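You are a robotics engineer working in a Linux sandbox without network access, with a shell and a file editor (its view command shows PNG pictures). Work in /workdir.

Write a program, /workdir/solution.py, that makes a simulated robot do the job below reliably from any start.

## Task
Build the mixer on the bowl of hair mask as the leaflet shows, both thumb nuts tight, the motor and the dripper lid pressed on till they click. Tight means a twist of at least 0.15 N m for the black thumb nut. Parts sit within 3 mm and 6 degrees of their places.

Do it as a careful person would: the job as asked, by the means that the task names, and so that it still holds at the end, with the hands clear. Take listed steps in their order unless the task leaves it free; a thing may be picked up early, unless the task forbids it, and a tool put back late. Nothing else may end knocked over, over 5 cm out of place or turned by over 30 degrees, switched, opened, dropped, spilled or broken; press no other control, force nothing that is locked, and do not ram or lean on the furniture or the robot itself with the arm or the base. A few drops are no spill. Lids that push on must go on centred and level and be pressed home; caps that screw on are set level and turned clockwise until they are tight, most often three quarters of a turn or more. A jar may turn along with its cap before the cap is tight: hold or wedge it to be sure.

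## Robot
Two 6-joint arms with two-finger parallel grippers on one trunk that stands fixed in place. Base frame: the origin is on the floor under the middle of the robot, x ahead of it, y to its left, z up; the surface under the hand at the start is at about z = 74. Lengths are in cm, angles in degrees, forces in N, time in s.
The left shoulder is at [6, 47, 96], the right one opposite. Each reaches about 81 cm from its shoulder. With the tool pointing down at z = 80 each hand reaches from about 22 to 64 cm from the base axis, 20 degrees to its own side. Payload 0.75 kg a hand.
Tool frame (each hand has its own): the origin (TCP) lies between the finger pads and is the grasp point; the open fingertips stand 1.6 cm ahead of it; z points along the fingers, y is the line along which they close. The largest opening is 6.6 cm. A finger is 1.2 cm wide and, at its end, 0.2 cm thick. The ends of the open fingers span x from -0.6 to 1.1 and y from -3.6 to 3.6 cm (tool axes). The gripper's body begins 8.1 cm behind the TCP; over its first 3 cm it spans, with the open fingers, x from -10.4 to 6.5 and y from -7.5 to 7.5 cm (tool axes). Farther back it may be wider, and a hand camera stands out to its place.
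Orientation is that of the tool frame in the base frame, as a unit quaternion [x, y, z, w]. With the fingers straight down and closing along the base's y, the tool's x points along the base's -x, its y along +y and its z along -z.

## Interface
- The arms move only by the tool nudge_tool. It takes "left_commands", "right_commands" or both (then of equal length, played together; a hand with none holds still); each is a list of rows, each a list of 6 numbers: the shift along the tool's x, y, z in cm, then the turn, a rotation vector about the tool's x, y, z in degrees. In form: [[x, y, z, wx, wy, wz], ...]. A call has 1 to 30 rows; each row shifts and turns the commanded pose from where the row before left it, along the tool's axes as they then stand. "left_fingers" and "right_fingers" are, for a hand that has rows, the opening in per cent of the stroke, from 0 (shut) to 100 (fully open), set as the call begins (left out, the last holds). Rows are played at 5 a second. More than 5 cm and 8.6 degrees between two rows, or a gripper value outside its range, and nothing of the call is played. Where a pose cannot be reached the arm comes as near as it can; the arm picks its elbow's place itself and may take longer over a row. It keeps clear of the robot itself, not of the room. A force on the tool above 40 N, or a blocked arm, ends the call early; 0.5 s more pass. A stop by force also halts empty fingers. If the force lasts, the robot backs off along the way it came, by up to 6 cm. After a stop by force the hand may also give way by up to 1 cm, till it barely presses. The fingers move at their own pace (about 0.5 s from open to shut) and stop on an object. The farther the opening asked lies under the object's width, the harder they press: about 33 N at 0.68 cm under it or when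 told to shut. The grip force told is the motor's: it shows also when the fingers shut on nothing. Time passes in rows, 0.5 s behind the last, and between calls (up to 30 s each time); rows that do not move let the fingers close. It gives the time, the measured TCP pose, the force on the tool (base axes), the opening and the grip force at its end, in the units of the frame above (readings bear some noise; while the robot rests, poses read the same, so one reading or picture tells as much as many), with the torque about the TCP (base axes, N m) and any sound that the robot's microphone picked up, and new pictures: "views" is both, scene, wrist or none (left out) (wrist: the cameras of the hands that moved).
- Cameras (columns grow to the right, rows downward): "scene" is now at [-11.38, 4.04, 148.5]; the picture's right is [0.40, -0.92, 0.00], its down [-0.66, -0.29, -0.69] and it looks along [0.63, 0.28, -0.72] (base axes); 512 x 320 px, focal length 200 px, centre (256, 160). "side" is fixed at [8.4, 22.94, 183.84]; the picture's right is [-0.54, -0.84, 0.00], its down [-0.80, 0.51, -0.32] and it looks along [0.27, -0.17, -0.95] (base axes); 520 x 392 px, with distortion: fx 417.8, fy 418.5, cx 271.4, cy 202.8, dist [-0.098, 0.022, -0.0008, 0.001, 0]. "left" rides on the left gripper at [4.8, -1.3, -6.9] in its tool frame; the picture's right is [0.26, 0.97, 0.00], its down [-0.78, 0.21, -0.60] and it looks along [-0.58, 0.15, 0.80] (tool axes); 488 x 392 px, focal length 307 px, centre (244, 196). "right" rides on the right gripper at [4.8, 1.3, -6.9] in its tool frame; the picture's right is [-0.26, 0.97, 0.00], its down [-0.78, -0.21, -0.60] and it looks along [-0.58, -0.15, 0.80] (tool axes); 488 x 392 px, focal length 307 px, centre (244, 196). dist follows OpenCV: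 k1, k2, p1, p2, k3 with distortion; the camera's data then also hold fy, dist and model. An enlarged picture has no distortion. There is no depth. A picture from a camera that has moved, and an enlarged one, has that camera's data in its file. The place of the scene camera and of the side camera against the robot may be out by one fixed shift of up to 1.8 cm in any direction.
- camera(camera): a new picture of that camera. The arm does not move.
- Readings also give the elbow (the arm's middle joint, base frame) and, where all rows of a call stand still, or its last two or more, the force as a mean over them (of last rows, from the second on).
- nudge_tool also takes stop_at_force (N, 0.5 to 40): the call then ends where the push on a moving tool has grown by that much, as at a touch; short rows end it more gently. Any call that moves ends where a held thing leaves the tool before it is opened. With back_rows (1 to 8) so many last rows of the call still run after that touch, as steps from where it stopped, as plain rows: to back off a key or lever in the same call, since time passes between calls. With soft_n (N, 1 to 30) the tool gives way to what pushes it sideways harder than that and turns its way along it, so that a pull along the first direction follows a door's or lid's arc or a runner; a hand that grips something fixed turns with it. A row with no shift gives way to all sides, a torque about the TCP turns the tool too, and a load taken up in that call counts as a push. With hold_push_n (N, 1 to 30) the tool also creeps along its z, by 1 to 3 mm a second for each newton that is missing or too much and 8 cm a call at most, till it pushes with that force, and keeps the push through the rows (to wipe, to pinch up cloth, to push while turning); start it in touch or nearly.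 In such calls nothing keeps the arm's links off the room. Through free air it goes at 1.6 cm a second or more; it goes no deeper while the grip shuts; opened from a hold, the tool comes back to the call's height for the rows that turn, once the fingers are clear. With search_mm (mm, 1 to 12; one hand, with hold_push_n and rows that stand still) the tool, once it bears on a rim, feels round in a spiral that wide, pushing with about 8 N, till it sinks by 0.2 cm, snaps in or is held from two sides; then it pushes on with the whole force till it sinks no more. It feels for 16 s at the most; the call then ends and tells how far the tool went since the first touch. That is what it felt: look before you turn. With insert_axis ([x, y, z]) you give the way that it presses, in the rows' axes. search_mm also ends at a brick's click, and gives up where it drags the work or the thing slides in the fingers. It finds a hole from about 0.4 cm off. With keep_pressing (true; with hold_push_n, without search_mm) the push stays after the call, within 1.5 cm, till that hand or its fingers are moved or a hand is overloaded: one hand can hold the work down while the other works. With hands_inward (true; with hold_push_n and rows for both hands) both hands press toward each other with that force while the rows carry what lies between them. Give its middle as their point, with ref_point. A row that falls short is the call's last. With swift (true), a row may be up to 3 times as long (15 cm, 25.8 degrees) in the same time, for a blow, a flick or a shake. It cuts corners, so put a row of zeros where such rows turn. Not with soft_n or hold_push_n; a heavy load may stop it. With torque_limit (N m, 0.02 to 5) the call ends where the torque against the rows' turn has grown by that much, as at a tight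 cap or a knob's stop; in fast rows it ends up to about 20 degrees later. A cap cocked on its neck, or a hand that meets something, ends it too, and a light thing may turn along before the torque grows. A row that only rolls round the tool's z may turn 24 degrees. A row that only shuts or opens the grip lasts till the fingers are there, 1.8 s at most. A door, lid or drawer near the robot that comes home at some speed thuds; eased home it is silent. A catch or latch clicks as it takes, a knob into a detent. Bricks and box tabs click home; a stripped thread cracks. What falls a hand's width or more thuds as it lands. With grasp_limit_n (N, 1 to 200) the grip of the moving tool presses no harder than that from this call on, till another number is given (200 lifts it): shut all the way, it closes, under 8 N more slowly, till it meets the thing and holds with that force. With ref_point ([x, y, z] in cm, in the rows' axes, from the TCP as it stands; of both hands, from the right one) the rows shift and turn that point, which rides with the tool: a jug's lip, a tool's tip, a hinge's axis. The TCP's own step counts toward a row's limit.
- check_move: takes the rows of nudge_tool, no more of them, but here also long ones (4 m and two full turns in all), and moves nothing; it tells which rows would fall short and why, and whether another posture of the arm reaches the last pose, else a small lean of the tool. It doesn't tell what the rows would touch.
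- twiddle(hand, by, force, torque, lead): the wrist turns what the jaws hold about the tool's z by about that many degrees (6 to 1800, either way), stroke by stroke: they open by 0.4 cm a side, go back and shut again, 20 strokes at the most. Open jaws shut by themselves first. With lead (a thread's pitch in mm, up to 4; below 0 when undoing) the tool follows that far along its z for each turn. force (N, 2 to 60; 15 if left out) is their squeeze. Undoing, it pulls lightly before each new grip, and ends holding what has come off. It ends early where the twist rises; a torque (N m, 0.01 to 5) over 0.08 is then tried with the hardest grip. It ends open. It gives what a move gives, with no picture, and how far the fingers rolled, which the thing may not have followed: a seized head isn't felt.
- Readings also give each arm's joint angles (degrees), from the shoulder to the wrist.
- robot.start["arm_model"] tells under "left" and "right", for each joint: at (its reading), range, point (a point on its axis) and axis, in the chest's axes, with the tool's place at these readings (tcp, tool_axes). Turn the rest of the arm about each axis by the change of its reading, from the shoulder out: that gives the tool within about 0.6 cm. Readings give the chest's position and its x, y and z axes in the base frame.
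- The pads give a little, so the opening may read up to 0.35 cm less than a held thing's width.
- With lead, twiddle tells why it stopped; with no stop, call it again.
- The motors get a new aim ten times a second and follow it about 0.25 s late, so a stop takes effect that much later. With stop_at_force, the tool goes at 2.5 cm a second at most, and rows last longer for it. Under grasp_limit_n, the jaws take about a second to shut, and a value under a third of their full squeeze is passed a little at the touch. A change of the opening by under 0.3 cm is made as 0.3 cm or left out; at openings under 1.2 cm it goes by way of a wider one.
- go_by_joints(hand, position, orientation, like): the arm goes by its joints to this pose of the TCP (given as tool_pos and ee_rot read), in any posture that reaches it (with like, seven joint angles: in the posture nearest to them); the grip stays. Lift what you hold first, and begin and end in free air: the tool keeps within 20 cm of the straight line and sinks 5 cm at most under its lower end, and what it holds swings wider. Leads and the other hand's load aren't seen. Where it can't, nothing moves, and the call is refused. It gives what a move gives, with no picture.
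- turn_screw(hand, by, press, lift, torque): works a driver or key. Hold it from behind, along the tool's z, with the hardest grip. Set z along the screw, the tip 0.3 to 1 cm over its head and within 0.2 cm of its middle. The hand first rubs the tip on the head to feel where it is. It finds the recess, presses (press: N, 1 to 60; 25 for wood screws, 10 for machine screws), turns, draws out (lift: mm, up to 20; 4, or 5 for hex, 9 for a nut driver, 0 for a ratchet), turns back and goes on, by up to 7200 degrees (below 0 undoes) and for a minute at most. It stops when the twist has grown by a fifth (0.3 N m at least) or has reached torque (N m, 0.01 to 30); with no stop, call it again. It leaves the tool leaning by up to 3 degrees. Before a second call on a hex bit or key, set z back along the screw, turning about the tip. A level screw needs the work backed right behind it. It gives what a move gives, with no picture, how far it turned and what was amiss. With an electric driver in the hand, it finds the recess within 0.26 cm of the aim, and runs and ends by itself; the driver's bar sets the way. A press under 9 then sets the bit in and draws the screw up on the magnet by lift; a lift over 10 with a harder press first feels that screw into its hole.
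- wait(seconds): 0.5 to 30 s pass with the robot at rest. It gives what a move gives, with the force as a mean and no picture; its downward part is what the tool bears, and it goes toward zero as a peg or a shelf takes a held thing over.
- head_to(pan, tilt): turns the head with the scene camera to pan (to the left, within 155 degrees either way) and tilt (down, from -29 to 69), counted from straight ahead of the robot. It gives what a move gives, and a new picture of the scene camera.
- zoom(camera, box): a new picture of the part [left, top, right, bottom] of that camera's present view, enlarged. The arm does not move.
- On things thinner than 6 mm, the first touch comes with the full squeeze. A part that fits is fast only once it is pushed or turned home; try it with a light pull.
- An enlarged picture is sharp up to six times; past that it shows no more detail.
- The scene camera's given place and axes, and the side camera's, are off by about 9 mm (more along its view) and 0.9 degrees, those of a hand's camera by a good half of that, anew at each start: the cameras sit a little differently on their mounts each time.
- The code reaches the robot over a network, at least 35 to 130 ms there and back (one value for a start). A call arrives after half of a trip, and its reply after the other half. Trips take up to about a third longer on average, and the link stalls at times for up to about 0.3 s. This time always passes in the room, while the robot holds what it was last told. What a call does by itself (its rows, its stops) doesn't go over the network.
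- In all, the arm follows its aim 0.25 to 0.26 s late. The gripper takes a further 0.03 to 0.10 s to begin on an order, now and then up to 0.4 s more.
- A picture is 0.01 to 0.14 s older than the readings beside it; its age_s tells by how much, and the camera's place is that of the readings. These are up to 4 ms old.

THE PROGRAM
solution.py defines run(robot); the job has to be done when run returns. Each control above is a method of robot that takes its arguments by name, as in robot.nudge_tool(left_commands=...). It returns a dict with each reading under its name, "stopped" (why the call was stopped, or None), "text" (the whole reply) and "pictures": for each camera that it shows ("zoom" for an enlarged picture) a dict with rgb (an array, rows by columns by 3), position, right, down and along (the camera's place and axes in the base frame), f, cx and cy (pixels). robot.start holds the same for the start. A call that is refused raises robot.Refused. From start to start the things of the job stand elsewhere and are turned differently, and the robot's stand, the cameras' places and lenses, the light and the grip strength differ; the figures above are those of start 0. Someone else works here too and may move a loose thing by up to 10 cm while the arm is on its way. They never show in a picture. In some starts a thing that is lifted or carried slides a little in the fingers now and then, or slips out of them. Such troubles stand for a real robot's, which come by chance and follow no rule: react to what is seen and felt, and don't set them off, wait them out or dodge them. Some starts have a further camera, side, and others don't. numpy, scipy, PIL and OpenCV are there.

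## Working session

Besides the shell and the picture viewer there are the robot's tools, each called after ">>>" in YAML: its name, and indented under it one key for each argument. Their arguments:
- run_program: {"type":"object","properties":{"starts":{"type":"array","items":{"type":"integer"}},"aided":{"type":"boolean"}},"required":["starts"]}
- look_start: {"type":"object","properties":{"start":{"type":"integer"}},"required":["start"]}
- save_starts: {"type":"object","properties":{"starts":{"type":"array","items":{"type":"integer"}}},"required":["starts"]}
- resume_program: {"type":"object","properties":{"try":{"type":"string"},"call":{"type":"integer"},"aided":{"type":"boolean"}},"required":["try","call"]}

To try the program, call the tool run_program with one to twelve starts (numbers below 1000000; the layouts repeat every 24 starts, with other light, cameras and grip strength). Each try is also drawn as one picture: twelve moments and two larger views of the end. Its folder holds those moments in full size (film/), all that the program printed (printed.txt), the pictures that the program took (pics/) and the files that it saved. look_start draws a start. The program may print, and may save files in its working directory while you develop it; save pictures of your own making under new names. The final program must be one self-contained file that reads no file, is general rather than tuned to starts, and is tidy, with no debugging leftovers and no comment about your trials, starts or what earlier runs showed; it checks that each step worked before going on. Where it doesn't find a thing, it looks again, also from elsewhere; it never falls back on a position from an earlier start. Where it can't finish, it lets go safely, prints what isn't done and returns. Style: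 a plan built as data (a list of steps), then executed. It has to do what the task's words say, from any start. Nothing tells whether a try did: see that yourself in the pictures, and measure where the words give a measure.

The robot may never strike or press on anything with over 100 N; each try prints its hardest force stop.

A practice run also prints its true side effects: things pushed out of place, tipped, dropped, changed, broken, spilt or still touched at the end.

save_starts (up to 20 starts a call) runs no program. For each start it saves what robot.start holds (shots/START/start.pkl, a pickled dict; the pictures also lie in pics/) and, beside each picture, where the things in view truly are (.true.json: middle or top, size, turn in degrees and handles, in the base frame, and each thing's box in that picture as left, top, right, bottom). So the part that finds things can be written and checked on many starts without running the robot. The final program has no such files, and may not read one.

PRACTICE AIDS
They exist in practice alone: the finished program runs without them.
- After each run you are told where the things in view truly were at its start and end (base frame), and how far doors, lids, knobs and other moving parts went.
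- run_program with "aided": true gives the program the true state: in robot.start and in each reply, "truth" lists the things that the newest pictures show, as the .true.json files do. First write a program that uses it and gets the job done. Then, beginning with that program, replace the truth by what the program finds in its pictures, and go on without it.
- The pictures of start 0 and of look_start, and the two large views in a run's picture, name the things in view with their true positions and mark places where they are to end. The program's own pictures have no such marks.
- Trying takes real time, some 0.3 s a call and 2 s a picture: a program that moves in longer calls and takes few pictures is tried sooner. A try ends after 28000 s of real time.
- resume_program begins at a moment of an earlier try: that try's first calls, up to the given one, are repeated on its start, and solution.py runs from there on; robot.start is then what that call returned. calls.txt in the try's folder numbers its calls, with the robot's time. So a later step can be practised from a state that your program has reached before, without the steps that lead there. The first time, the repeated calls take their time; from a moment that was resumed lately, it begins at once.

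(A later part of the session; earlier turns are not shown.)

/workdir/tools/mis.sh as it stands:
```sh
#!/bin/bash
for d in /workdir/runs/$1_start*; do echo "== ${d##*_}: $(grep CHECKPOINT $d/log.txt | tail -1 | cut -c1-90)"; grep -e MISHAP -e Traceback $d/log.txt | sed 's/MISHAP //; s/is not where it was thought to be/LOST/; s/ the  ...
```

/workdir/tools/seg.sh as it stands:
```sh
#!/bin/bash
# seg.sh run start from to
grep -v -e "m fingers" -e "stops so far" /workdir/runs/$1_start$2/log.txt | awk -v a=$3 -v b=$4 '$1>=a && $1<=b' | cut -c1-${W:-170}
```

>>> run_program:
  starts: [101,102,107,120,121,122,123,127,128,129,135,136]
  aided: true

```text
start 101: the program ran to its end; ended at 1776 s after 994 calls; force stops 0; side effects: none; picture: runs/058_start101/film.png
truly, at the start (base frame, cm): mixer bowl middle [42.7, 22.6, 78.4], turned 66.0 degrees; wire beater middle [37.0, 50.2, 80.0], turned -94.0 degrees; grey bush middle [27.1, 54.0, 75.0], turned -79.0 degrees; orange gear middle [33.0, 3.0, 75.6], turned -90.0 degrees; wire beater middle [34.7, 38.1, 80.0], turned -55.0 degrees; grey bush middle [35.2, 66.8, 74.7], turned -119.0 degrees; orange gear middle [33.9, -5.8, 75.6], turned -128.0 degrees; bowl lid middle [50.5, 45.6, 77.5], turned 165.0 degrees; blue gear middle [29.4, -21.0, 75.8], turned -93.0 degrees; gear cover middle [43.2, -1.0, 77.2], turned -90.0 degrees; oil dripper middle [56.6, -1.2, 77.9], turned 39.0 degrees; red drip pin middle [55.5, -12.5, 78.7], turned -90.0 degrees; black thumb nut middle [48.4, -10.7, 75.8], turned -86.0 degrees; black thumb nut middle [36.3, -16.8, 75.8], turned -137.0 degrees; cordless motor middle [44.8, -19.0, 77.0], turned 116.0 degrees; dripper lid middle [59.9, -19.4, 75.5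], turned 11.0 degrees
truly, at the end (base frame, cm): mixer bowl middle [42.7, 22.7, 78.4], turned 67.0 degrees; wire beater middle [41.9, 20.7, 80.5], turned -139.0 degrees; grey bush middle [42.0, 20.6, 83.5], turned 27.0 degrees; orange gear middle [42.0, 20.6, 85.0], turned 8.0 degrees; wire beater middle [43.6, 24.7, 80.5], turned -68.0 degrees; grey bush middle [43.6, 24.7, 83.5], turned 103.0 degrees; orange gear middle [43.7, 24.6, 85.0], turned -80.0 degrees; bowl lid middle [42.8, 22.6, 84.7], turned -113.0 degrees; blue gear middle [45.8, 20.1, 85.5], turned -146.0 degrees; gear cover middle [44.4, 22.0, 85.8], turned -112.0 degrees; oil dripper middle [37.7, 24.7, 85.2], turned -12.0 degrees; red drip pin middle [37.7, 24.7, 87.4], turned 179.0 degrees; black thumb nut middle [41.1, 17.4, 87.6], turned 88.0 degrees; black thumb nut middle [45.3, 27.5, 87.6], turned 32.0 degrees; cordless motor middle [45.8, 20.1, 91.5], turned 68.0 degrees; dripper lid middle [37.7, 24.7, 88.6], turned 48.0 degrees
thumb nut 2: the thumb nut has missed its place
thumb nut 2: the thumb nut has missed its place
The mixer is built.

start 102: the program ran to its end; ended at 2372 s after 1101 calls; force stops 0; side effects: none; picture: runs/058_start102/film.png
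truly, at the start (base frame, cm): mixer bowl middle [42.4, 24.7, 78.4], turned 56.0 degrees; wire beater middle [34.3, 71.9, 75.6], turned -166.0 degrees; grey bush middle [30.1, 52.2, 75.5], turned -51.0 degrees; orange gear middle [33.7, 7.4, 75.5], turned 76.0 degrees; wire beater middle [31.8, 73.8, 75.5], turned 176.0 degrees; grey bush middle [50.2, 59.6, 75.5], turned -45.0 degrees; orange gear middle [33.8, -12.9, 75.6], turned 3.0 degrees; bowl lid middle [49.0, 48.6, 77.5], turned -90.0 degrees; blue gear middle [54.0, -19.2, 76.1], turned -131.0 degrees; gear cover middle [43.1, 4.9, 77.2], turned 88.0 degrees; oil dripper middle [61.8, -0.4, 75.7], turned -40.0 degrees; red drip pin middle [55.5, -12.5, 78.7], turned -90.0 degrees; black thumb nut middle [33.7, -3.7, 75.8], turned 53.0 degrees; black thumb nut middle [29.7, -5.9, 75.8], turned 5.0 degrees; cordless motor middle [46.3, -6.6, 77.0], turned -23.0 degrees; dripper lid middle [39.0, -21.0, 75.2], turned 141.0 degrees
truly, at the end (base frame, cm): mixer bowl middle [42.5, 24.8, 78.4], turned 54.0 degrees; wire beater middle [43.8, 26.6, 80.5], turned -96.0 degrees; grey bush middle [41.6, 22.9, 83.5], turned -47.0 degrees; orange gear middle [43.7, 26.7, 85.0], turned -28.0 degrees; wire beater middle [41.4, 23.0, 80.5], turned 79.0 degrees; grey bush middle [43.8, 26.7, 83.5], turned -57.0 degrees; orange gear middle [41.6, 22.9, 85.0], turned -1.0 degrees; bowl lid middle [42.7, 24.8, 84.7], turned -118.0 degrees; blue gear middle [45.4, 22.0, 85.5], turned -63.0 degrees; gear cover middle [44.2, 24.0, 85.8], turned -119.0 degrees; oil dripper middle [37.8, 27.4, 85.2], turned -31.0 degrees; red drip pin middle [37.8, 27.4, 87.4], turned -5.0 degrees; black thumb nut middle [40.4, 19.8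, 87.6], turned -145.0 degrees; black thumb nut middle [45.7, 29.5, 87.6], turned -163.0 degrees; cordless motor middle [45.4, 22.0, 91.5], turned -83.0 degrees; dripper lid middle [37.8, 27.4, 88.6], turned -150.0 degrees
beater 1: the beater is not where it was thought to be
beater 2: the beater is not where it was thought to be
orange gear 1: the orange gear is not where it was thought to be
The mixer is built.

start 107: the program ran to its end; ended at 1713 s after 948 calls; force stops 1, the hardest at 41 N; side effects: none; picture: runs/058_start107/film.png
truly, at the start (base frame, cm): mixer bowl middle [38.8, 7.2, 78.4], turned 87.0 degrees; wire beater middle [32.7, 33.3, 80.0], turned 138.0 degrees; grey bush middle [38.9, 51.8, 75.5], turned 23.0 degrees; orange gear middle [29.4, -10.8, 75.6], turned 150.0 degrees; wire beater middle [37.5, 45.1, 80.0], turned 47.0 degrees; grey bush middle [45.5, 48.3, 75.5], turned -126.0 degrees; orange gear middle [34.6, -20.0, 75.6], turned 169.0 degrees; bowl lid middle [52.7, 31.3, 77.5], turned 177.0 degrees; blue gear middle [30.0, -29.2, 76.1], turned 103.0 degrees; gear cover middle [43.2, -15.5, 77.2], turned -92.0 degrees; oil dripper middle [51.8, -12.2, 77.9], turned -152.0 degrees; red drip pin middle [55.0, -27.5, 78.7], turned -92.0 degrees; black thumb nut middle [65.3, -8.8, 75.0], turned 63.0 degrees; black thumb nut middle [55.9, -39.5, 75.0], turned 106.0 degrees; cordless motor middle [48.8, -35.8, 76.8], turned -24.0 degrees; dripper lid middle [58.9, -22.8, 75.5], turned -165.0 degrees
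truly, at the end (base frame, cm): mixer bowl middle [38.8, 7.3, 78.4], turned 87.0 degrees; wire beater middle [38.6, 5.2, 80.5], turned 112.0 degrees; grey bush middle [38.6, 5.3, 83.5], turned -23.0 degrees; orange gear middle [38.8, 9.7, 85.0], turned 178.0 degrees; wire beater middle [38.8, 9.6, 80.5], turned -4.0 degrees; grey bush middle [38.8, 9.6, 83.5], turned -166.0 degrees; orange gear middle [38.6, 5.3, 85.0], turned -128.0 degrees; bowl lid middle [38.7, 7.5, 84.7], turned 86.0 degrees; blue gear middle [35.1, 8.9, 85.5], turned 21.0 degrees; gear cover middle [37.0, 7.6, 85.8], turned 86.0 degrees; oil dripper middle [44.2, 7.1, 85.2], turned -36.0 degrees; red drip pin middle [44.2, 7.1, 87.4], turned 60.0 degrees; black thumb nut middle [38.7, 13.0, 87.6], turned 147.0 degrees; black thumb nut middle [37.9, 2.0, 87.6], turned 74.0 degrees; cordless motor middle [35.1, 9.0, 91.5], turned -69.0 degrees; dripper lid middle [44.2, 7.1, 88.6], turned -58.0 degrees
The mixer is built.

start 120: the program ran to its end; ended at 1487 s after 888 calls; force stops 0; side effects: none; picture: runs/058_start120/film.png
truly, at the start (base frame, cm): mixer bowl middle [46.6, 18.9, 78.4], turned -99.0 degrees; wire beater middle [34.2, 56.9, 80.0], turned -25.0 degrees; grey bush middle [27.9, 43.2, 74.9], turned -39.0 degrees; orange gear middle [33.9, -25.6, 75.4], turned 122.0 degrees; wire beater middle [35.0, 37.4, 80.0], turned -135.0 degrees; grey bush middle [41.6, 59.8, 75.5], turned -95.0 degrees; orange gear middle [57.8, -23.9, 75.6], turned 105.0 degrees; bowl lid middle [50.5, 39.6, 77.5], turned 78.0 degrees; blue gear middle [37.4, -6.7, 76.1], turned 91.0 degrees; gear cover middle [45.4, -6.2, 77.2], turned -92.0 degrees; oil dripper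 middle [57.8, 2.2, 77.1], turned 139.0 degrees; red drip pin middle [57.3, -18.1, 78.7], turned -92.0 degrees; black thumb nut middle [55.7, -14.8, 75.8], turned -109.0 degrees; black thumb nut middle [37.0, -1.3, 75.8], turned -4.0 degrees; cordless motor middle [47.2, -23.2, 77.0], turned 74.0 degrees; dripper lid middle [60.6, -12.2, 75.5], turned -97.0 degrees
truly, at the end (base frame, cm): mixer bowl middle [46.7, 19.0, 78.4], turned -98.0 degrees; wire beater middle [46.5, 16.9, 80.5], turned -77.0 degrees; grey bush middle [46.6, 16.9, 83.5], turned 55.0 degrees; orange gear middle [46.7, 21.3, 85.0], turned -103.0 degrees; wire beater middle [46.8, 21.2, 80.5], turned -163.0 degrees; grey bush middle [46.7, 21.3, 83.5], turned -162.0 degrees; orange gear middle [46.7, 17.0, 85.0], turned -115.0 degrees; bowl lid middle [46.7, 19.2, 84.7], turned -89.0 degrees; blue gear middle [50.4, 18.0, 85.5], turned 123.0 degrees; gear cover middle [48.3, 19.2, 85.8], turned -89.0 degrees; oil dripper middle [57.8, 2.2, 77.1], turned 139.0 degrees; red drip pin middle [57.3, -18.1, 78.7], turned -92.0 degrees; black thumb nut middle [47.0, 24.7, 88.2], turned -165.0 degrees; black thumb nut middle [47.2, 13.7, 87.6], turned 161.0 degrees; cordless motor middle [48.0, -21.6, 77.0], turned 64.0 degrees; dripper lid middle [60.6, -12.1, 75.5], turned -97.0 degrees
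orange gear 2: the fingers did not get the orange gear
orange gear 2: the fingers did not get the orange gear
orange gear 2: the fingers did not get the orange gear
thumb nut 2: the thumb nut has missed its place
thumb nut 2: the thumb nut is not where it was thought to be
thumb nut 2: the thumb nut is not where it was thought to be
thumb nut 2: the thumb nut is not where it was thought to be
thumb nut 2: the thumb nut is not where it was thought to be
thumb nut 2: the thumb nut is not where it was thought to be
thumb nut 2: the thumb nut is not where it was thought to be
thumb nut 2: the thumb nut is not where it was thought to be
Not done: thumb nut 2, thumb nut 2 tight, thumb nut 1 still tight, lid square on the bowl, motor, motor clicked, dripper, dripper lid, dripper lid clicked, drip pin, lid still square

start 121: the program ran to its end; ended at 1718 s after 921 calls; force stops 0; side effects: none; picture: runs/058_start121/film.png
truly, at the start (base frame, cm): mixer bowl middle [38.7, 21.0, 78.4], turned -114.0 degrees; wire beater middle [30.0, 72.0, 79.2], turned -123.0 degrees; grey bush middle [36.1, 56.3, 75.5], turned -72.0 degrees; orange gear middle [31.1, 3.2, 75.6], turned 30.0 degrees; wire beater middle [38.8, 62.5, 80.0], turned 5.0 degrees; grey bush middle [33.6, 61.8, 75.5], turned -146.0 degrees; orange gear middle [30.8, -13.1, 75.6], turned 146.0 degrees; bowl lid middle [53.0, 58.0, 77.5], turned -75.0 degrees; blue gear middle [33.4, -21.6, 75.9], turned -110.0 degrees; gear cover middle [42.1, -2.2, 77.2], turned -95.0 degrees; oil dripper middle [55.8, 3.6, 77.9], turned 78.0 degrees; red drip pin middle [54.9, -15.3, 78.7], turned -95.0 degrees; black thumb nut middle [52.4, -10.4, 75.8], turned 88.0 degrees; black thumb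 nut middle [33.6, -2.8, 75.8], turned -91.0 degrees; cordless motor middle [49.0, -17.4, 77.0], turned 48.0 degrees; dripper lid middle [58.0, -8.0, 75.5], turned -99.0 degrees
truly, at the end (base frame, cm): mixer bowl middle [38.6, 20.9, 78.4], turned -116.0 degrees; wire beater middle [37.7, 18.9, 80.5], turned 147.0 degrees; grey bush middle [37.7, 18.9, 83.5], turned -152.0 degrees; orange gear middle [37.6, 18.9, 85.0], turned 113.0 degrees; wire beater middle [39.5, 22.9, 80.5], turned -59.0 degrees; grey bush middle [39.5, 22.8, 83.5], turned 100.0 degrees; orange gear middle [39.5, 22.8, 85.0], turned 0.0 degrees; bowl lid middle [38.6, 20.8, 84.7], turned -116.0 degrees; blue gear middle [41.4, 18.1, 85.5], turned 110.0 degrees; gear cover middle [40.1, 20.0, 85.8], turned -115.0 degrees; oil dripper middle [33.6, 23.1, 85.2], turned 39.0 degrees; red drip pin middle [33.6, 23.1, 87.4], turned -92.0 degrees; black thumb nut middle [41.3, 25.6, 87.6], turned -107.0 degrees; black thumb nut middle [36.6, 15.7, 87.6], turned 60.0 degrees; cordless motor middle [41.4, 18.1, 91.5], turned 45.0 degrees; dripper lid middle [33.6, 23.1, 88.6], turned 37.0 degrees
lid: the lid is not where it was thought to be
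The mixer is built.

start 122: the program ran to its end; ended at 1652 s after 917 calls; force stops 0; side effects: none; picture: runs/058_start122/film.png
truly, at the start (base frame, cm): mixer bowl middle [42.6, 12.9, 78.4], turned -102.0 degrees; wire beater middle [35.7, 56.0, 80.0], turned -148.0 degrees; grey bush middle [45.3, 55.4, 75.5], turned 71.0 degrees; orange gear middle [46.7, -20.3, 75.6], turned -141.0 degrees; wire beater middle [31.7, 32.9, 80.0], turned 174.0 degrees; grey bush middle [55.8, 47.2, 75.5], turned -53.0 degrees; orange gear middle [37.5, -11.4, 75.6], turned -7.0 degrees; bowl lid middle [47.2, 34.5, 77.5], turned 2.0 degrees; blue gear middle [39.4, -5.7, 76.1], turned 30.0 degrees; gear cover middle [48.0, -5.5, 77.2], turned -93.0 degrees; oil dripper middle [58.2, -26.7, 77.9], turned -79.0 degrees; red drip pin middle [56.7, -21.5, 78.7], turned -92.0 degrees; black thumb nut middle [42.9, -30.9, 75.0], turned 135.0 degrees; black thumb nut middle [32.3, -24.7, 75.8], turned -4.0 degrees; cordless motor middle [50.0, -28.1, 77.0], turned 142.0 degrees; dripper lid middle [39.4, -21.5, 75.5], turned 140.0 degrees
truly, at the end (base frame, cm): mixer bowl middle [43.6, 13.3, 78.4], turned -111.0 degrees; wire beater middle [42.9, 11.3, 80.5], turned 140.0 degrees; grey bush middle [44.4, 15.5, 83.5], turned 0.0 degrees; orange gear middle [44.4, 15.5, 85.0], turned -47.0 degrees; wire beater middle [44.4, 15.4, 80.5], turned 160.0 degrees; grey bush middle [42.9, 11.3, 83.5], turned -112.0 degrees; orange gear middle [42.9, 11.3, 85.0], turned 15.0 degrees; bowl lid middle [43.6, 13.4, 84.7], turned -108.0 degrees; blue gear middle [46.8, 11.1, 85.5], turned 43.0 degrees; gear cover middle [45.2, 12.9, 85.8], turned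 -108.0 degrees; oil dripper middle [38.5, 15.1, 85.2], turned -151.0 degrees; red drip pin middle [38.5, 15.0, 87.4], turned -101.0 degrees; black thumb nut middle [45.7, 18.5, 87.6], turned 19.0 degrees; black thumb nut middle [42.3, 8.0, 87.6], turned 49.0 degrees; cordless motor middle [46.8, 11.1, 91.5], turned -144.0 degrees; dripper lid middle [38.5, 15.1, 88.6], turned -51.0 degrees
bush 2: the bush is not where it was thought to be
The mixer is built.

start 123: the program ran to its end; ended at 2889 s after 1186 calls; force stops 0; side effects: none; picture: runs/058_start123/film.png
truly, at the start (base frame, cm): mixer bowl middle [55.6, 5.3, 78.4], turned 150.0 degrees; wire beater middle [48.1, 49.1, 80.0], turned -60.0 degrees; grey bush middle [54.7, 26.3, 75.5], turned 33.0 degrees; orange gear middle [37.3, -6.9, 75.3], turned 24.0 degrees; wire beater middle [36.4, 16.0, 75.5], turned 170.0 degrees; grey bush middle [44.6, 29.1, 75.5], turned 139.0 degrees; orange gear middle [40.3, -33.6, 75.6], turned -179.0 degrees; bowl lid middle [61.5, 39.5, 77.5], turned 180.0 degrees; blue gear middle [62.6, -33.1, 76.1], turned 33.0 degrees; gear cover middle [48.2, -16.0, 77.2], turned -90.0 degrees; oil dripper middle [60.5, -12.5, 78.1], turned -90.0 degrees; red drip pin middle [60.5, -27.5, 78.7], turned -90.0 degrees; black thumb nut middle [40.4, -20.3, 75.8], turned -110.0 degrees; black thumb nut middle [57.4, -35.8, 75.0], turned -136.0 degrees; cordless motor middle [49.7, -33.7, 77.0], turned -72.0 degrees; dripper lid middle [60.4, -22.0, 75.5], turned -134.0 degrees
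truly, at the end (base frame, cm): mixer bowl middle [38.7, 8.9, 78.4], turned 150.0 degrees; wire beater middle [40.6, 7.8, 80.5], turned -119.0 degrees; grey bush middle [40.7, 7.8, 83.5], turned 4.0 degrees; orange gear middle [36.9, 10.0, 85.0], turned 131.0 degrees; wire beater middle [36.8, 10.0, 80.5], turned 94.0 degrees; grey bush middle [36.9, 10.0, 83.5], turned 113.0 degrees; orange gear middle [40.7, 7.7, 85.0], turned 30.0 degrees; bowl lid middle [38.8, 8.8, 84.7], turned 148.0 degrees; blue gear middle [35.8, 6.3, 85.5], turned 46.0 degrees; gear cover middle [37.9, 7.4, 85.8], turned 148.0 degrees; oil dripper middle [41.7, 13.4, 85.2], turned -159.0 degrees; red drip pin middle [41.7, 13.4, 87.4], turned -66.0 degrees; black thumb nut middle [33.9, 11.4, 87.6], turned -46.0 degrees; black thumb nut middle [43.2, 5.6, 87.6], turned 50.0 degrees; cordless motor middle [35.8, 6.3, 91.5], turned -90.0 degrees; dripper lid middle [41.7, 13.4, 88.6], turned -66.0 degrees
beater 1: the beater is not where it was thought to be
beater 2: the beater is not where it was thought to be
bush 2: the bush is not where it was thought to be
The mixer is built.

start 127: the program ran to its end; ended at 1942 s after 1101 calls; force stops 0; side effects: none; picture: runs/058_start127/film.png
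truly, at the start (base frame, cm): mixer bowl middle [49.4, 17.8, 78.4], turned 67.0 degrees; wire beater middle [29.9, 45.0, 80.0], turned 109.0 degrees; grey bush middle [30.7, 61.3, 74.8], turned 106.0 degrees; orange gear middle [30.9, -7.8, 75.6], turned -85.0 degrees; wire beater middle [39.7, 58.6, 80.0], turned 14.0 degrees; grey bush middle [38.7, 35.9, 75.5], turned 96.0 degrees; orange gear middle [28.4, -26.2, 75.3], turned 168.0 degrees; bowl lid middle [51.8, 41.5, 77.5], turned 84.0 degrees; blue gear middle [46.2, -25.9, 75.8], turned -122.0 degrees; gear cover middle [43.2, -6.0, 77.2], turned -90.0 degrees; oil dripper middle [53.2, 1.6, 77.9], turned -1.0 degrees; red drip pin middle [55.5, -17.5, 78.7], turned -90.0 degrees; black thumb nut middle [60.8, -6.2, 75.0], turned -19.0 degrees; black thumb nut middle [51.6, -4.5, 75.8], turned 134.0 degrees; cordless motor middle [58.1, -26.6, 76.7], turned -20.0 degrees; dripper lid middle [30.7, 3.0, 75.2], turned 92.0 degrees
truly, at the end (base frame, cm): mixer bowl middle [49.5, 17.7, 78.4], turned 67.0 degrees; wire beater middle [50.3, 19.8, 80.5], turned 131.0 degrees; grey bush middle [48.7, 15.7, 83.5], turned 34.0 degrees; orange gear middle [50.3, 19.8, 85.0], turned -104.0 degrees; wire beater middle [48.6, 15.7, 80.5], turned -40.0 degrees; grey bush middle [50.2, 19.8, 83.5], turned 35.0 degrees; orange gear middle [48.7, 15.7, 85.0], turned 58.0 degrees; bowl lid middle [49.4, 17.8, 84.7], turned 70.0 degrees; blue gear middle [46.4, 20.2, 85.5], turned 16.0 degrees; gear cover middle [47.8, 18.4, 85.8], turned 70.0 degrees; oil dripper middle [54.6, 15.8, 85.2], turned -140.0 degrees; red drip pin middle [54.7, 15.9, 87.4], turned -57.0 degrees; black thumb nut middle [47.1, 12.8, 87.6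], turned -86.0 degrees; black thumb nut middle [51.0, 23.1, 87.6], turned 79.0 degrees; cordless motor middle [46.3, 20.2, 91.5], turned -124.0 degrees; dripper lid middle [54.6, 15.8, 88.6], turned -74.0 degrees
orange gear 1: the orange gear is not where it was thought to be
orange gear 1: the fingers did not get the orange gear
orange gear 1: the fingers did not get the orange gear
thumb nut 1: the thumb nut has missed its place
The mixer is built.

start 128: the program ran to its end; ended at 1893 s after 1062 calls; force stops 0; side effects: none; picture: runs/058_start128/film.png
truly, at the start (base frame, cm): mixer bowl middle [56.7, 18.2, 78.4], turned 8.0 degrees; wire beater middle [33.0, 62.7, 79.2], turned 38.0 degrees; grey bush middle [43.7, 57.8, 75.5], turned -114.0 degrees; orange gear middle [38.4, 7.9, 75.4], turned 175.0 degrees; wire beater middle [60.8, 47.3, 80.0], turned 90.0 degrees; grey bush middle [39.0, 59.8, 75.5], turned 163.0 degrees; orange gear middle [35.8, -0.9, 75.6], turned -44.0 degrees; bowl lid middle [58.7, 65.4, 77.5], turned -118.0 degrees; blue gear middle [34.2, -15.5, 76.1], turned 156.0 degrees; gear cover middle [48.2, -1.0, 77.2], turned -90.0 degrees; oil dripper middle [58.2, -7.3, 77.9], turned -97.0 degrees; red drip pin middle [60.5, -12.5, 78.7], turned -90.0 degrees; black thumb nut middle [38.1, -25.2, 75.0], turned -170.0 degrees; black thumb nut middle [69.1, -10.3, 75.0], turned 104.0 degrees; cordless motor middle [47.5, -10.7, 77.0], turned 71.0 degrees; dripper lid middle [57.9, -18.3, 75.5], turned -53.0 degrees
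truly, at the end (base frame, cm): mixer bowl middle [51.2, 21.5, 78.4], turned 3.0 degrees; wire beater middle [49.0, 21.3, 80.5], turned -34.0 degrees; grey bush middle [49.0, 21.3, 83.5], turned -177.0 degrees; orange gear middle [49.1, 21.3, 85.0], turned 154.0 degrees; wire beater middle [53.4, 21.6, 80.5], turned 60.0 degrees; grey bush middle [53.5, 21.6, 83.5], turned 112.0 degrees; orange gear middle [53.5, 21.6, 85.0], turned -9.0 degrees; bowl lid middle [51.3, 21.5, 84.7], turned -177.0 degrees; blue gear middle [50.3, 17.7, 85.5], turned -157.0 degrees; gear cover middle [51.4, 19.7, 85.8], turned -177.0 degrees; oil dripper middle [51.0, 27.0, 85.2], turned -165.0 degrees; red drip pin middle [51.0, 27.0, 87.4], turned 133.0 degrees; black thumb nut middle [56.8, 21.3, 87.6], turned -136.0 degrees; black thumb nut middle [45.8, 20.8, 87.6], turned -64.0 degrees; cordless motor middle [50.3, 17.7, 91.5], turned -156.0 degrees; dripper lid middle [51.0, 27.0, 88.6], turned 5.0 degrees
thumb nut 2: the thumb nut has missed its place
The mixer is built.

start 129: the program ran to its end; ended at 1776 s after 1010 calls; force stops 1, the hardest at 40 N; side effects: none; picture: runs/058_start129/film.png
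truly, at the start (base frame, cm): mixer bowl middle [53.5, 12.5, 78.4], turned -173.0 degrees; wire beater middle [31.4, 38.9, 80.0], turned 172.0 degrees; grey bush middle [45.2, 58.7, 75.5], turned 143.0 degrees; orange gear middle [30.0, 1.7, 75.4], turned -164.0 degrees; wire beater middle [38.2, 54.4, 80.0], turned 143.0 degrees; grey bush middle [29.2, 46.9, 75.5], turned 131.0 degrees; orange gear middle [32.1, -4.7, 75.6], turned 10.0 degrees; bowl lid middle [52.3, 37.3, 77.5], turned 172.0 degrees; blue gear middle [32.8, -25.2, 76.1], turned -160.0 degrees; gear cover middle [41.9, -6.7, 77.2], turned -89.0 degrees; oil dripper middle [46.6, -17.9, 77.9], turned -2.0 degrees; red drip pin middle [54.5, -17.9, 78.7], turned -89.0 degrees; black thumb nut middle [63.6, -14.2, 75.0], turned 59.0 degrees; black thumb nut middle [57.0, -22.2, 75.8], turned -10.0 degrees; cordless motor middle [29.3, -19.1, 77.0], turned 63.0 degrees; dripper lid middle [48.2, -24.0, 75.5], turned -61.0 degrees
truly, at the end (base frame, cm): mixer bowl middle [48.0, 16.7, 78.4], turned -172.0 degrees; wire beater middle [50.1, 17.1, 80.5], turned 106.0 degrees; grey bush middle [50.1, 17.1, 83.5], turned 81.0 degrees; orange gear middle [45.8, 16.3, 85.0], turned -175.0 degrees; wire beater middle [45.8, 16.3, 80.5], turned 103.0 degrees; grey bush middle [45.8, 16.3, 83.5], turned 81.0 degrees; orange gear middle [50.1, 17.0, 85.0], turned -43.0 degrees; bowl lid middle [47.9, 16.7, 84.7], turned -171.0 degrees; blue gear middle [47.4, 12.8, 85.5], turned 135.0 degrees; gear cover middle [48.3, 15.0, 85.8], turned -171.0 degrees; oil dripper middle [47.0, 22.1, 85.2], turned 135.0 degrees; red drip pin middle [47.0, 22.1, 87.4], turned -20.0 degrees; black thumb nut middle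 [42.6, 15.4, 87.6], turned 22.0 degrees; black thumb nut middle [53.4, 17.1, 87.6], turned -114.0 degrees; cordless motor middle [47.4, 12.8, 91.5], turned 41.0 degrees; dripper lid middle [47.0, 22.1, 88.6], turned -7.0 degrees
thumb nut 2: the thumb nut has missed its place
The mixer is built.

start 135: the program ran to its end; ended at 1927 s after 1105 calls; force stops 0; side effects: none; picture: runs/058_start135/film.png
truly, at the start (base frame, cm): mixer bowl middle [52.9, 23.9, 78.4], turned 163.0 degrees; wire beater middle [34.4, 41.8, 80.0], turned -112.0 degrees; grey bush middle [41.5, 61.0, 75.5], turned 127.0 degrees; orange gear middle [35.8, 0.5, 75.6], turned 176.0 degrees; wire beater middle [35.6, 56.7, 80.0], turned -36.0 degrees; grey bush middle [49.6, 59.3, 75.5], turned 109.0 degrees; orange gear middle [41.7, -24.1, 75.6], turned 14.0 degrees; bowl lid middle [52.7, 46.9, 77.5], turned -85.0 degrees; blue gear middle [37.7, -5.4, 76.1], turned 42.0 degrees; gear cover middle [49.1, 0.6, 77.2], turned 100.0 degrees; oil dripper middle [58.6, -8.4, 77.9], turned 160.0 degrees; red drip pin middle [61.2, -17.5, 78.7], turned -90.0 degrees; black thumb nut middle [49.0, -15.8, 75.8], turned -90.0 degrees; black thumb nut middle [56.5, -15.0, 75.8], turned -84.0 degrees; cordless motor middle [58.0, -23.6, 77.0], turned 179.0 degrees; dripper lid middle [34.0, -23.1, 75.3], turned -140.0 degrees
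truly, at the end (base frame, cm): mixer bowl middle [51.4, 24.1, 78.4], turned 157.0 degrees; wire beater middle [53.4, 23.2, 80.5], turned -180.0 degrees; grey bush middle [53.4, 23.3, 83.5], turned 85.0 degrees; orange gear middle [49.3, 24.9, 85.0], turned -109.0 degrees; wire beater middle [49.3, 24.9, 80.5], turned -103.0 degrees; grey bush middle [49.3, 24.9, 83.5], turned 49.0 degrees; orange gear middle [53.4, 23.3, 85.0], turned -94.0 degrees; bowl lid middle [51.3, 24.1, 84.7], turned 157.0 degrees; blue gear middle [48.8, 21.1, 85.5], turned -92.0 degrees; gear cover middle [50.6, 22.6, 85.8], turned 157.0 degrees; oil dripper middle [53.5, 29.2, 85.2], turned -79.0 degrees; red drip pin middle [53.4, 29.2, 87.4], turned -68.0 degrees; black thumb nut middle [56.3, 21.6, 87.6], turned 17.0 degrees; black thumb nut middle [46.1, 25.9, 87.6], turned 156.0 degrees; cordless motor middle [48.7, 21.2, 91.5], turned -47.0 degrees; dripper lid middle [53.5, 29.2, 88.6], turned 135.0 degrees
lid: the lid does not go on
The mixer is built.

start 136: the program ran to its end; ended at 2069 s after 1083 calls; force stops 0; side effects: none; picture: runs/058_start136/film.png
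truly, at the start (base frame, cm): mixer bowl middle [43.5, 21.4, 78.4], turned -120.0 degrees; wire beater middle [42.5, 66.6, 80.0], turned 162.0 degrees; grey bush middle [31.5, 66.3, 75.5], turned -167.0 degrees; orange gear middle [46.3, 4.2, 75.6], turned -105.0 degrees; wire beater middle [32.6, 47.6, 80.0], turned -29.0 degrees; grey bush middle [31.7, 55.2, 75.5], turned -151.0 degrees; orange gear middle [36.9, -17.7, 75.6], turned 18.0 degrees; bowl lid middle [49.4, 47.1, 77.5], turned 146.0 degrees; blue gear middle [30.4, -19.5, 76.1], turned -70.0 degrees; gear cover middle [38.5, -6.0, 77.2], turned -8.0 degrees; oil dripper middle [59.9, 7.9, 77.1], turned -101.0 degrees; red drip pin middle [55.5, -12.5, 78.7], turned -90.0 degrees; black thumb nut middle [64.5, -7.1, 75.0], turned 137.0 degrees; black thumb nut middle [50.3, -12.5, 75.8], turned -136.0 degrees; cordless motor middle [49.2, -18.0, 77.0], turned 171.0 degrees; dripper lid middle [53.7, -2.1, 75.5], turned -135.0 degrees
truly, at the end (base frame, cm): mixer bowl middle [43.4, 21.4, 78.4], turned -120.0 degrees; wire beater middle [42.2, 19.6, 80.5], turned 95.0 degrees; grey bush middle [44.8, 23.1, 83.5], turned 87.0 degrees; orange gear middle [42.1, 19.7, 85.0], turned -160.0 degrees; wire beater middle [44.7, 23.2, 80.5], turned -79.0 degrees; grey bush middle [42.1, 19.7, 83.5], turned 85.0 degrees; orange gear middle [44.9, 23.1, 85.0], turned -85.0 degrees; bowl lid middle [43.5, 21.4, 84.7], turned -130.0 degrees; blue gear middle [45.6, 18.1, 85.5], turned -127.0 degrees; gear cover middle [44.8, 20.3, 85.8], turned -130.0 degrees; oil dripper middle [59.9, 7.9, 77.1], turned -101.0 degrees; red drip pin middle [55.7, -12.4, 78.7], turned -83.0 degrees; black thumb nut middle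 [40.3, 16.9, 87.6], turned -142.0 degrees; black thumb nut middle [42.4, 20.1, 87.7], turned -27.0 degrees; cordless motor middle [49.6, -16.5, 77.0], turned 88.0 degrees; dripper lid middle [53.8, -2.0, 75.5], turned -135.0 degrees
thumb nut 1: the thumb nut is not where it was thought to be
thumb nut 1: the thumb nut lies otherwise than it seemed
thumb nut 1: the thumb nut has missed its place
thumb nut 1: the thumb nut has missed its place
thumb nut 2: the fingers did not get the thumb nut
thumb nut 2: the thumb nut is not where it was thought to be
thumb nut 2: the thumb nut is not where it was thought to be
thumb nut 2: the thumb nut is not where it was thought to be
thumb nut 2: the fingers did not get the thumb nut
thumb nut 2: the thumb nut is not where it was thought to be
thumb nut 2: the thumb nut is not where it was thought to be
thumb nut 2: the thumb nut is not where it was thought to be
Not done: thumb nut 2, thumb nut 2 tight, thumb nut 1 still tight, lid square on the bowl, motor, motor clicked, dripper, dripper lid, dripper lid clicked, drip pin, lid still square
```

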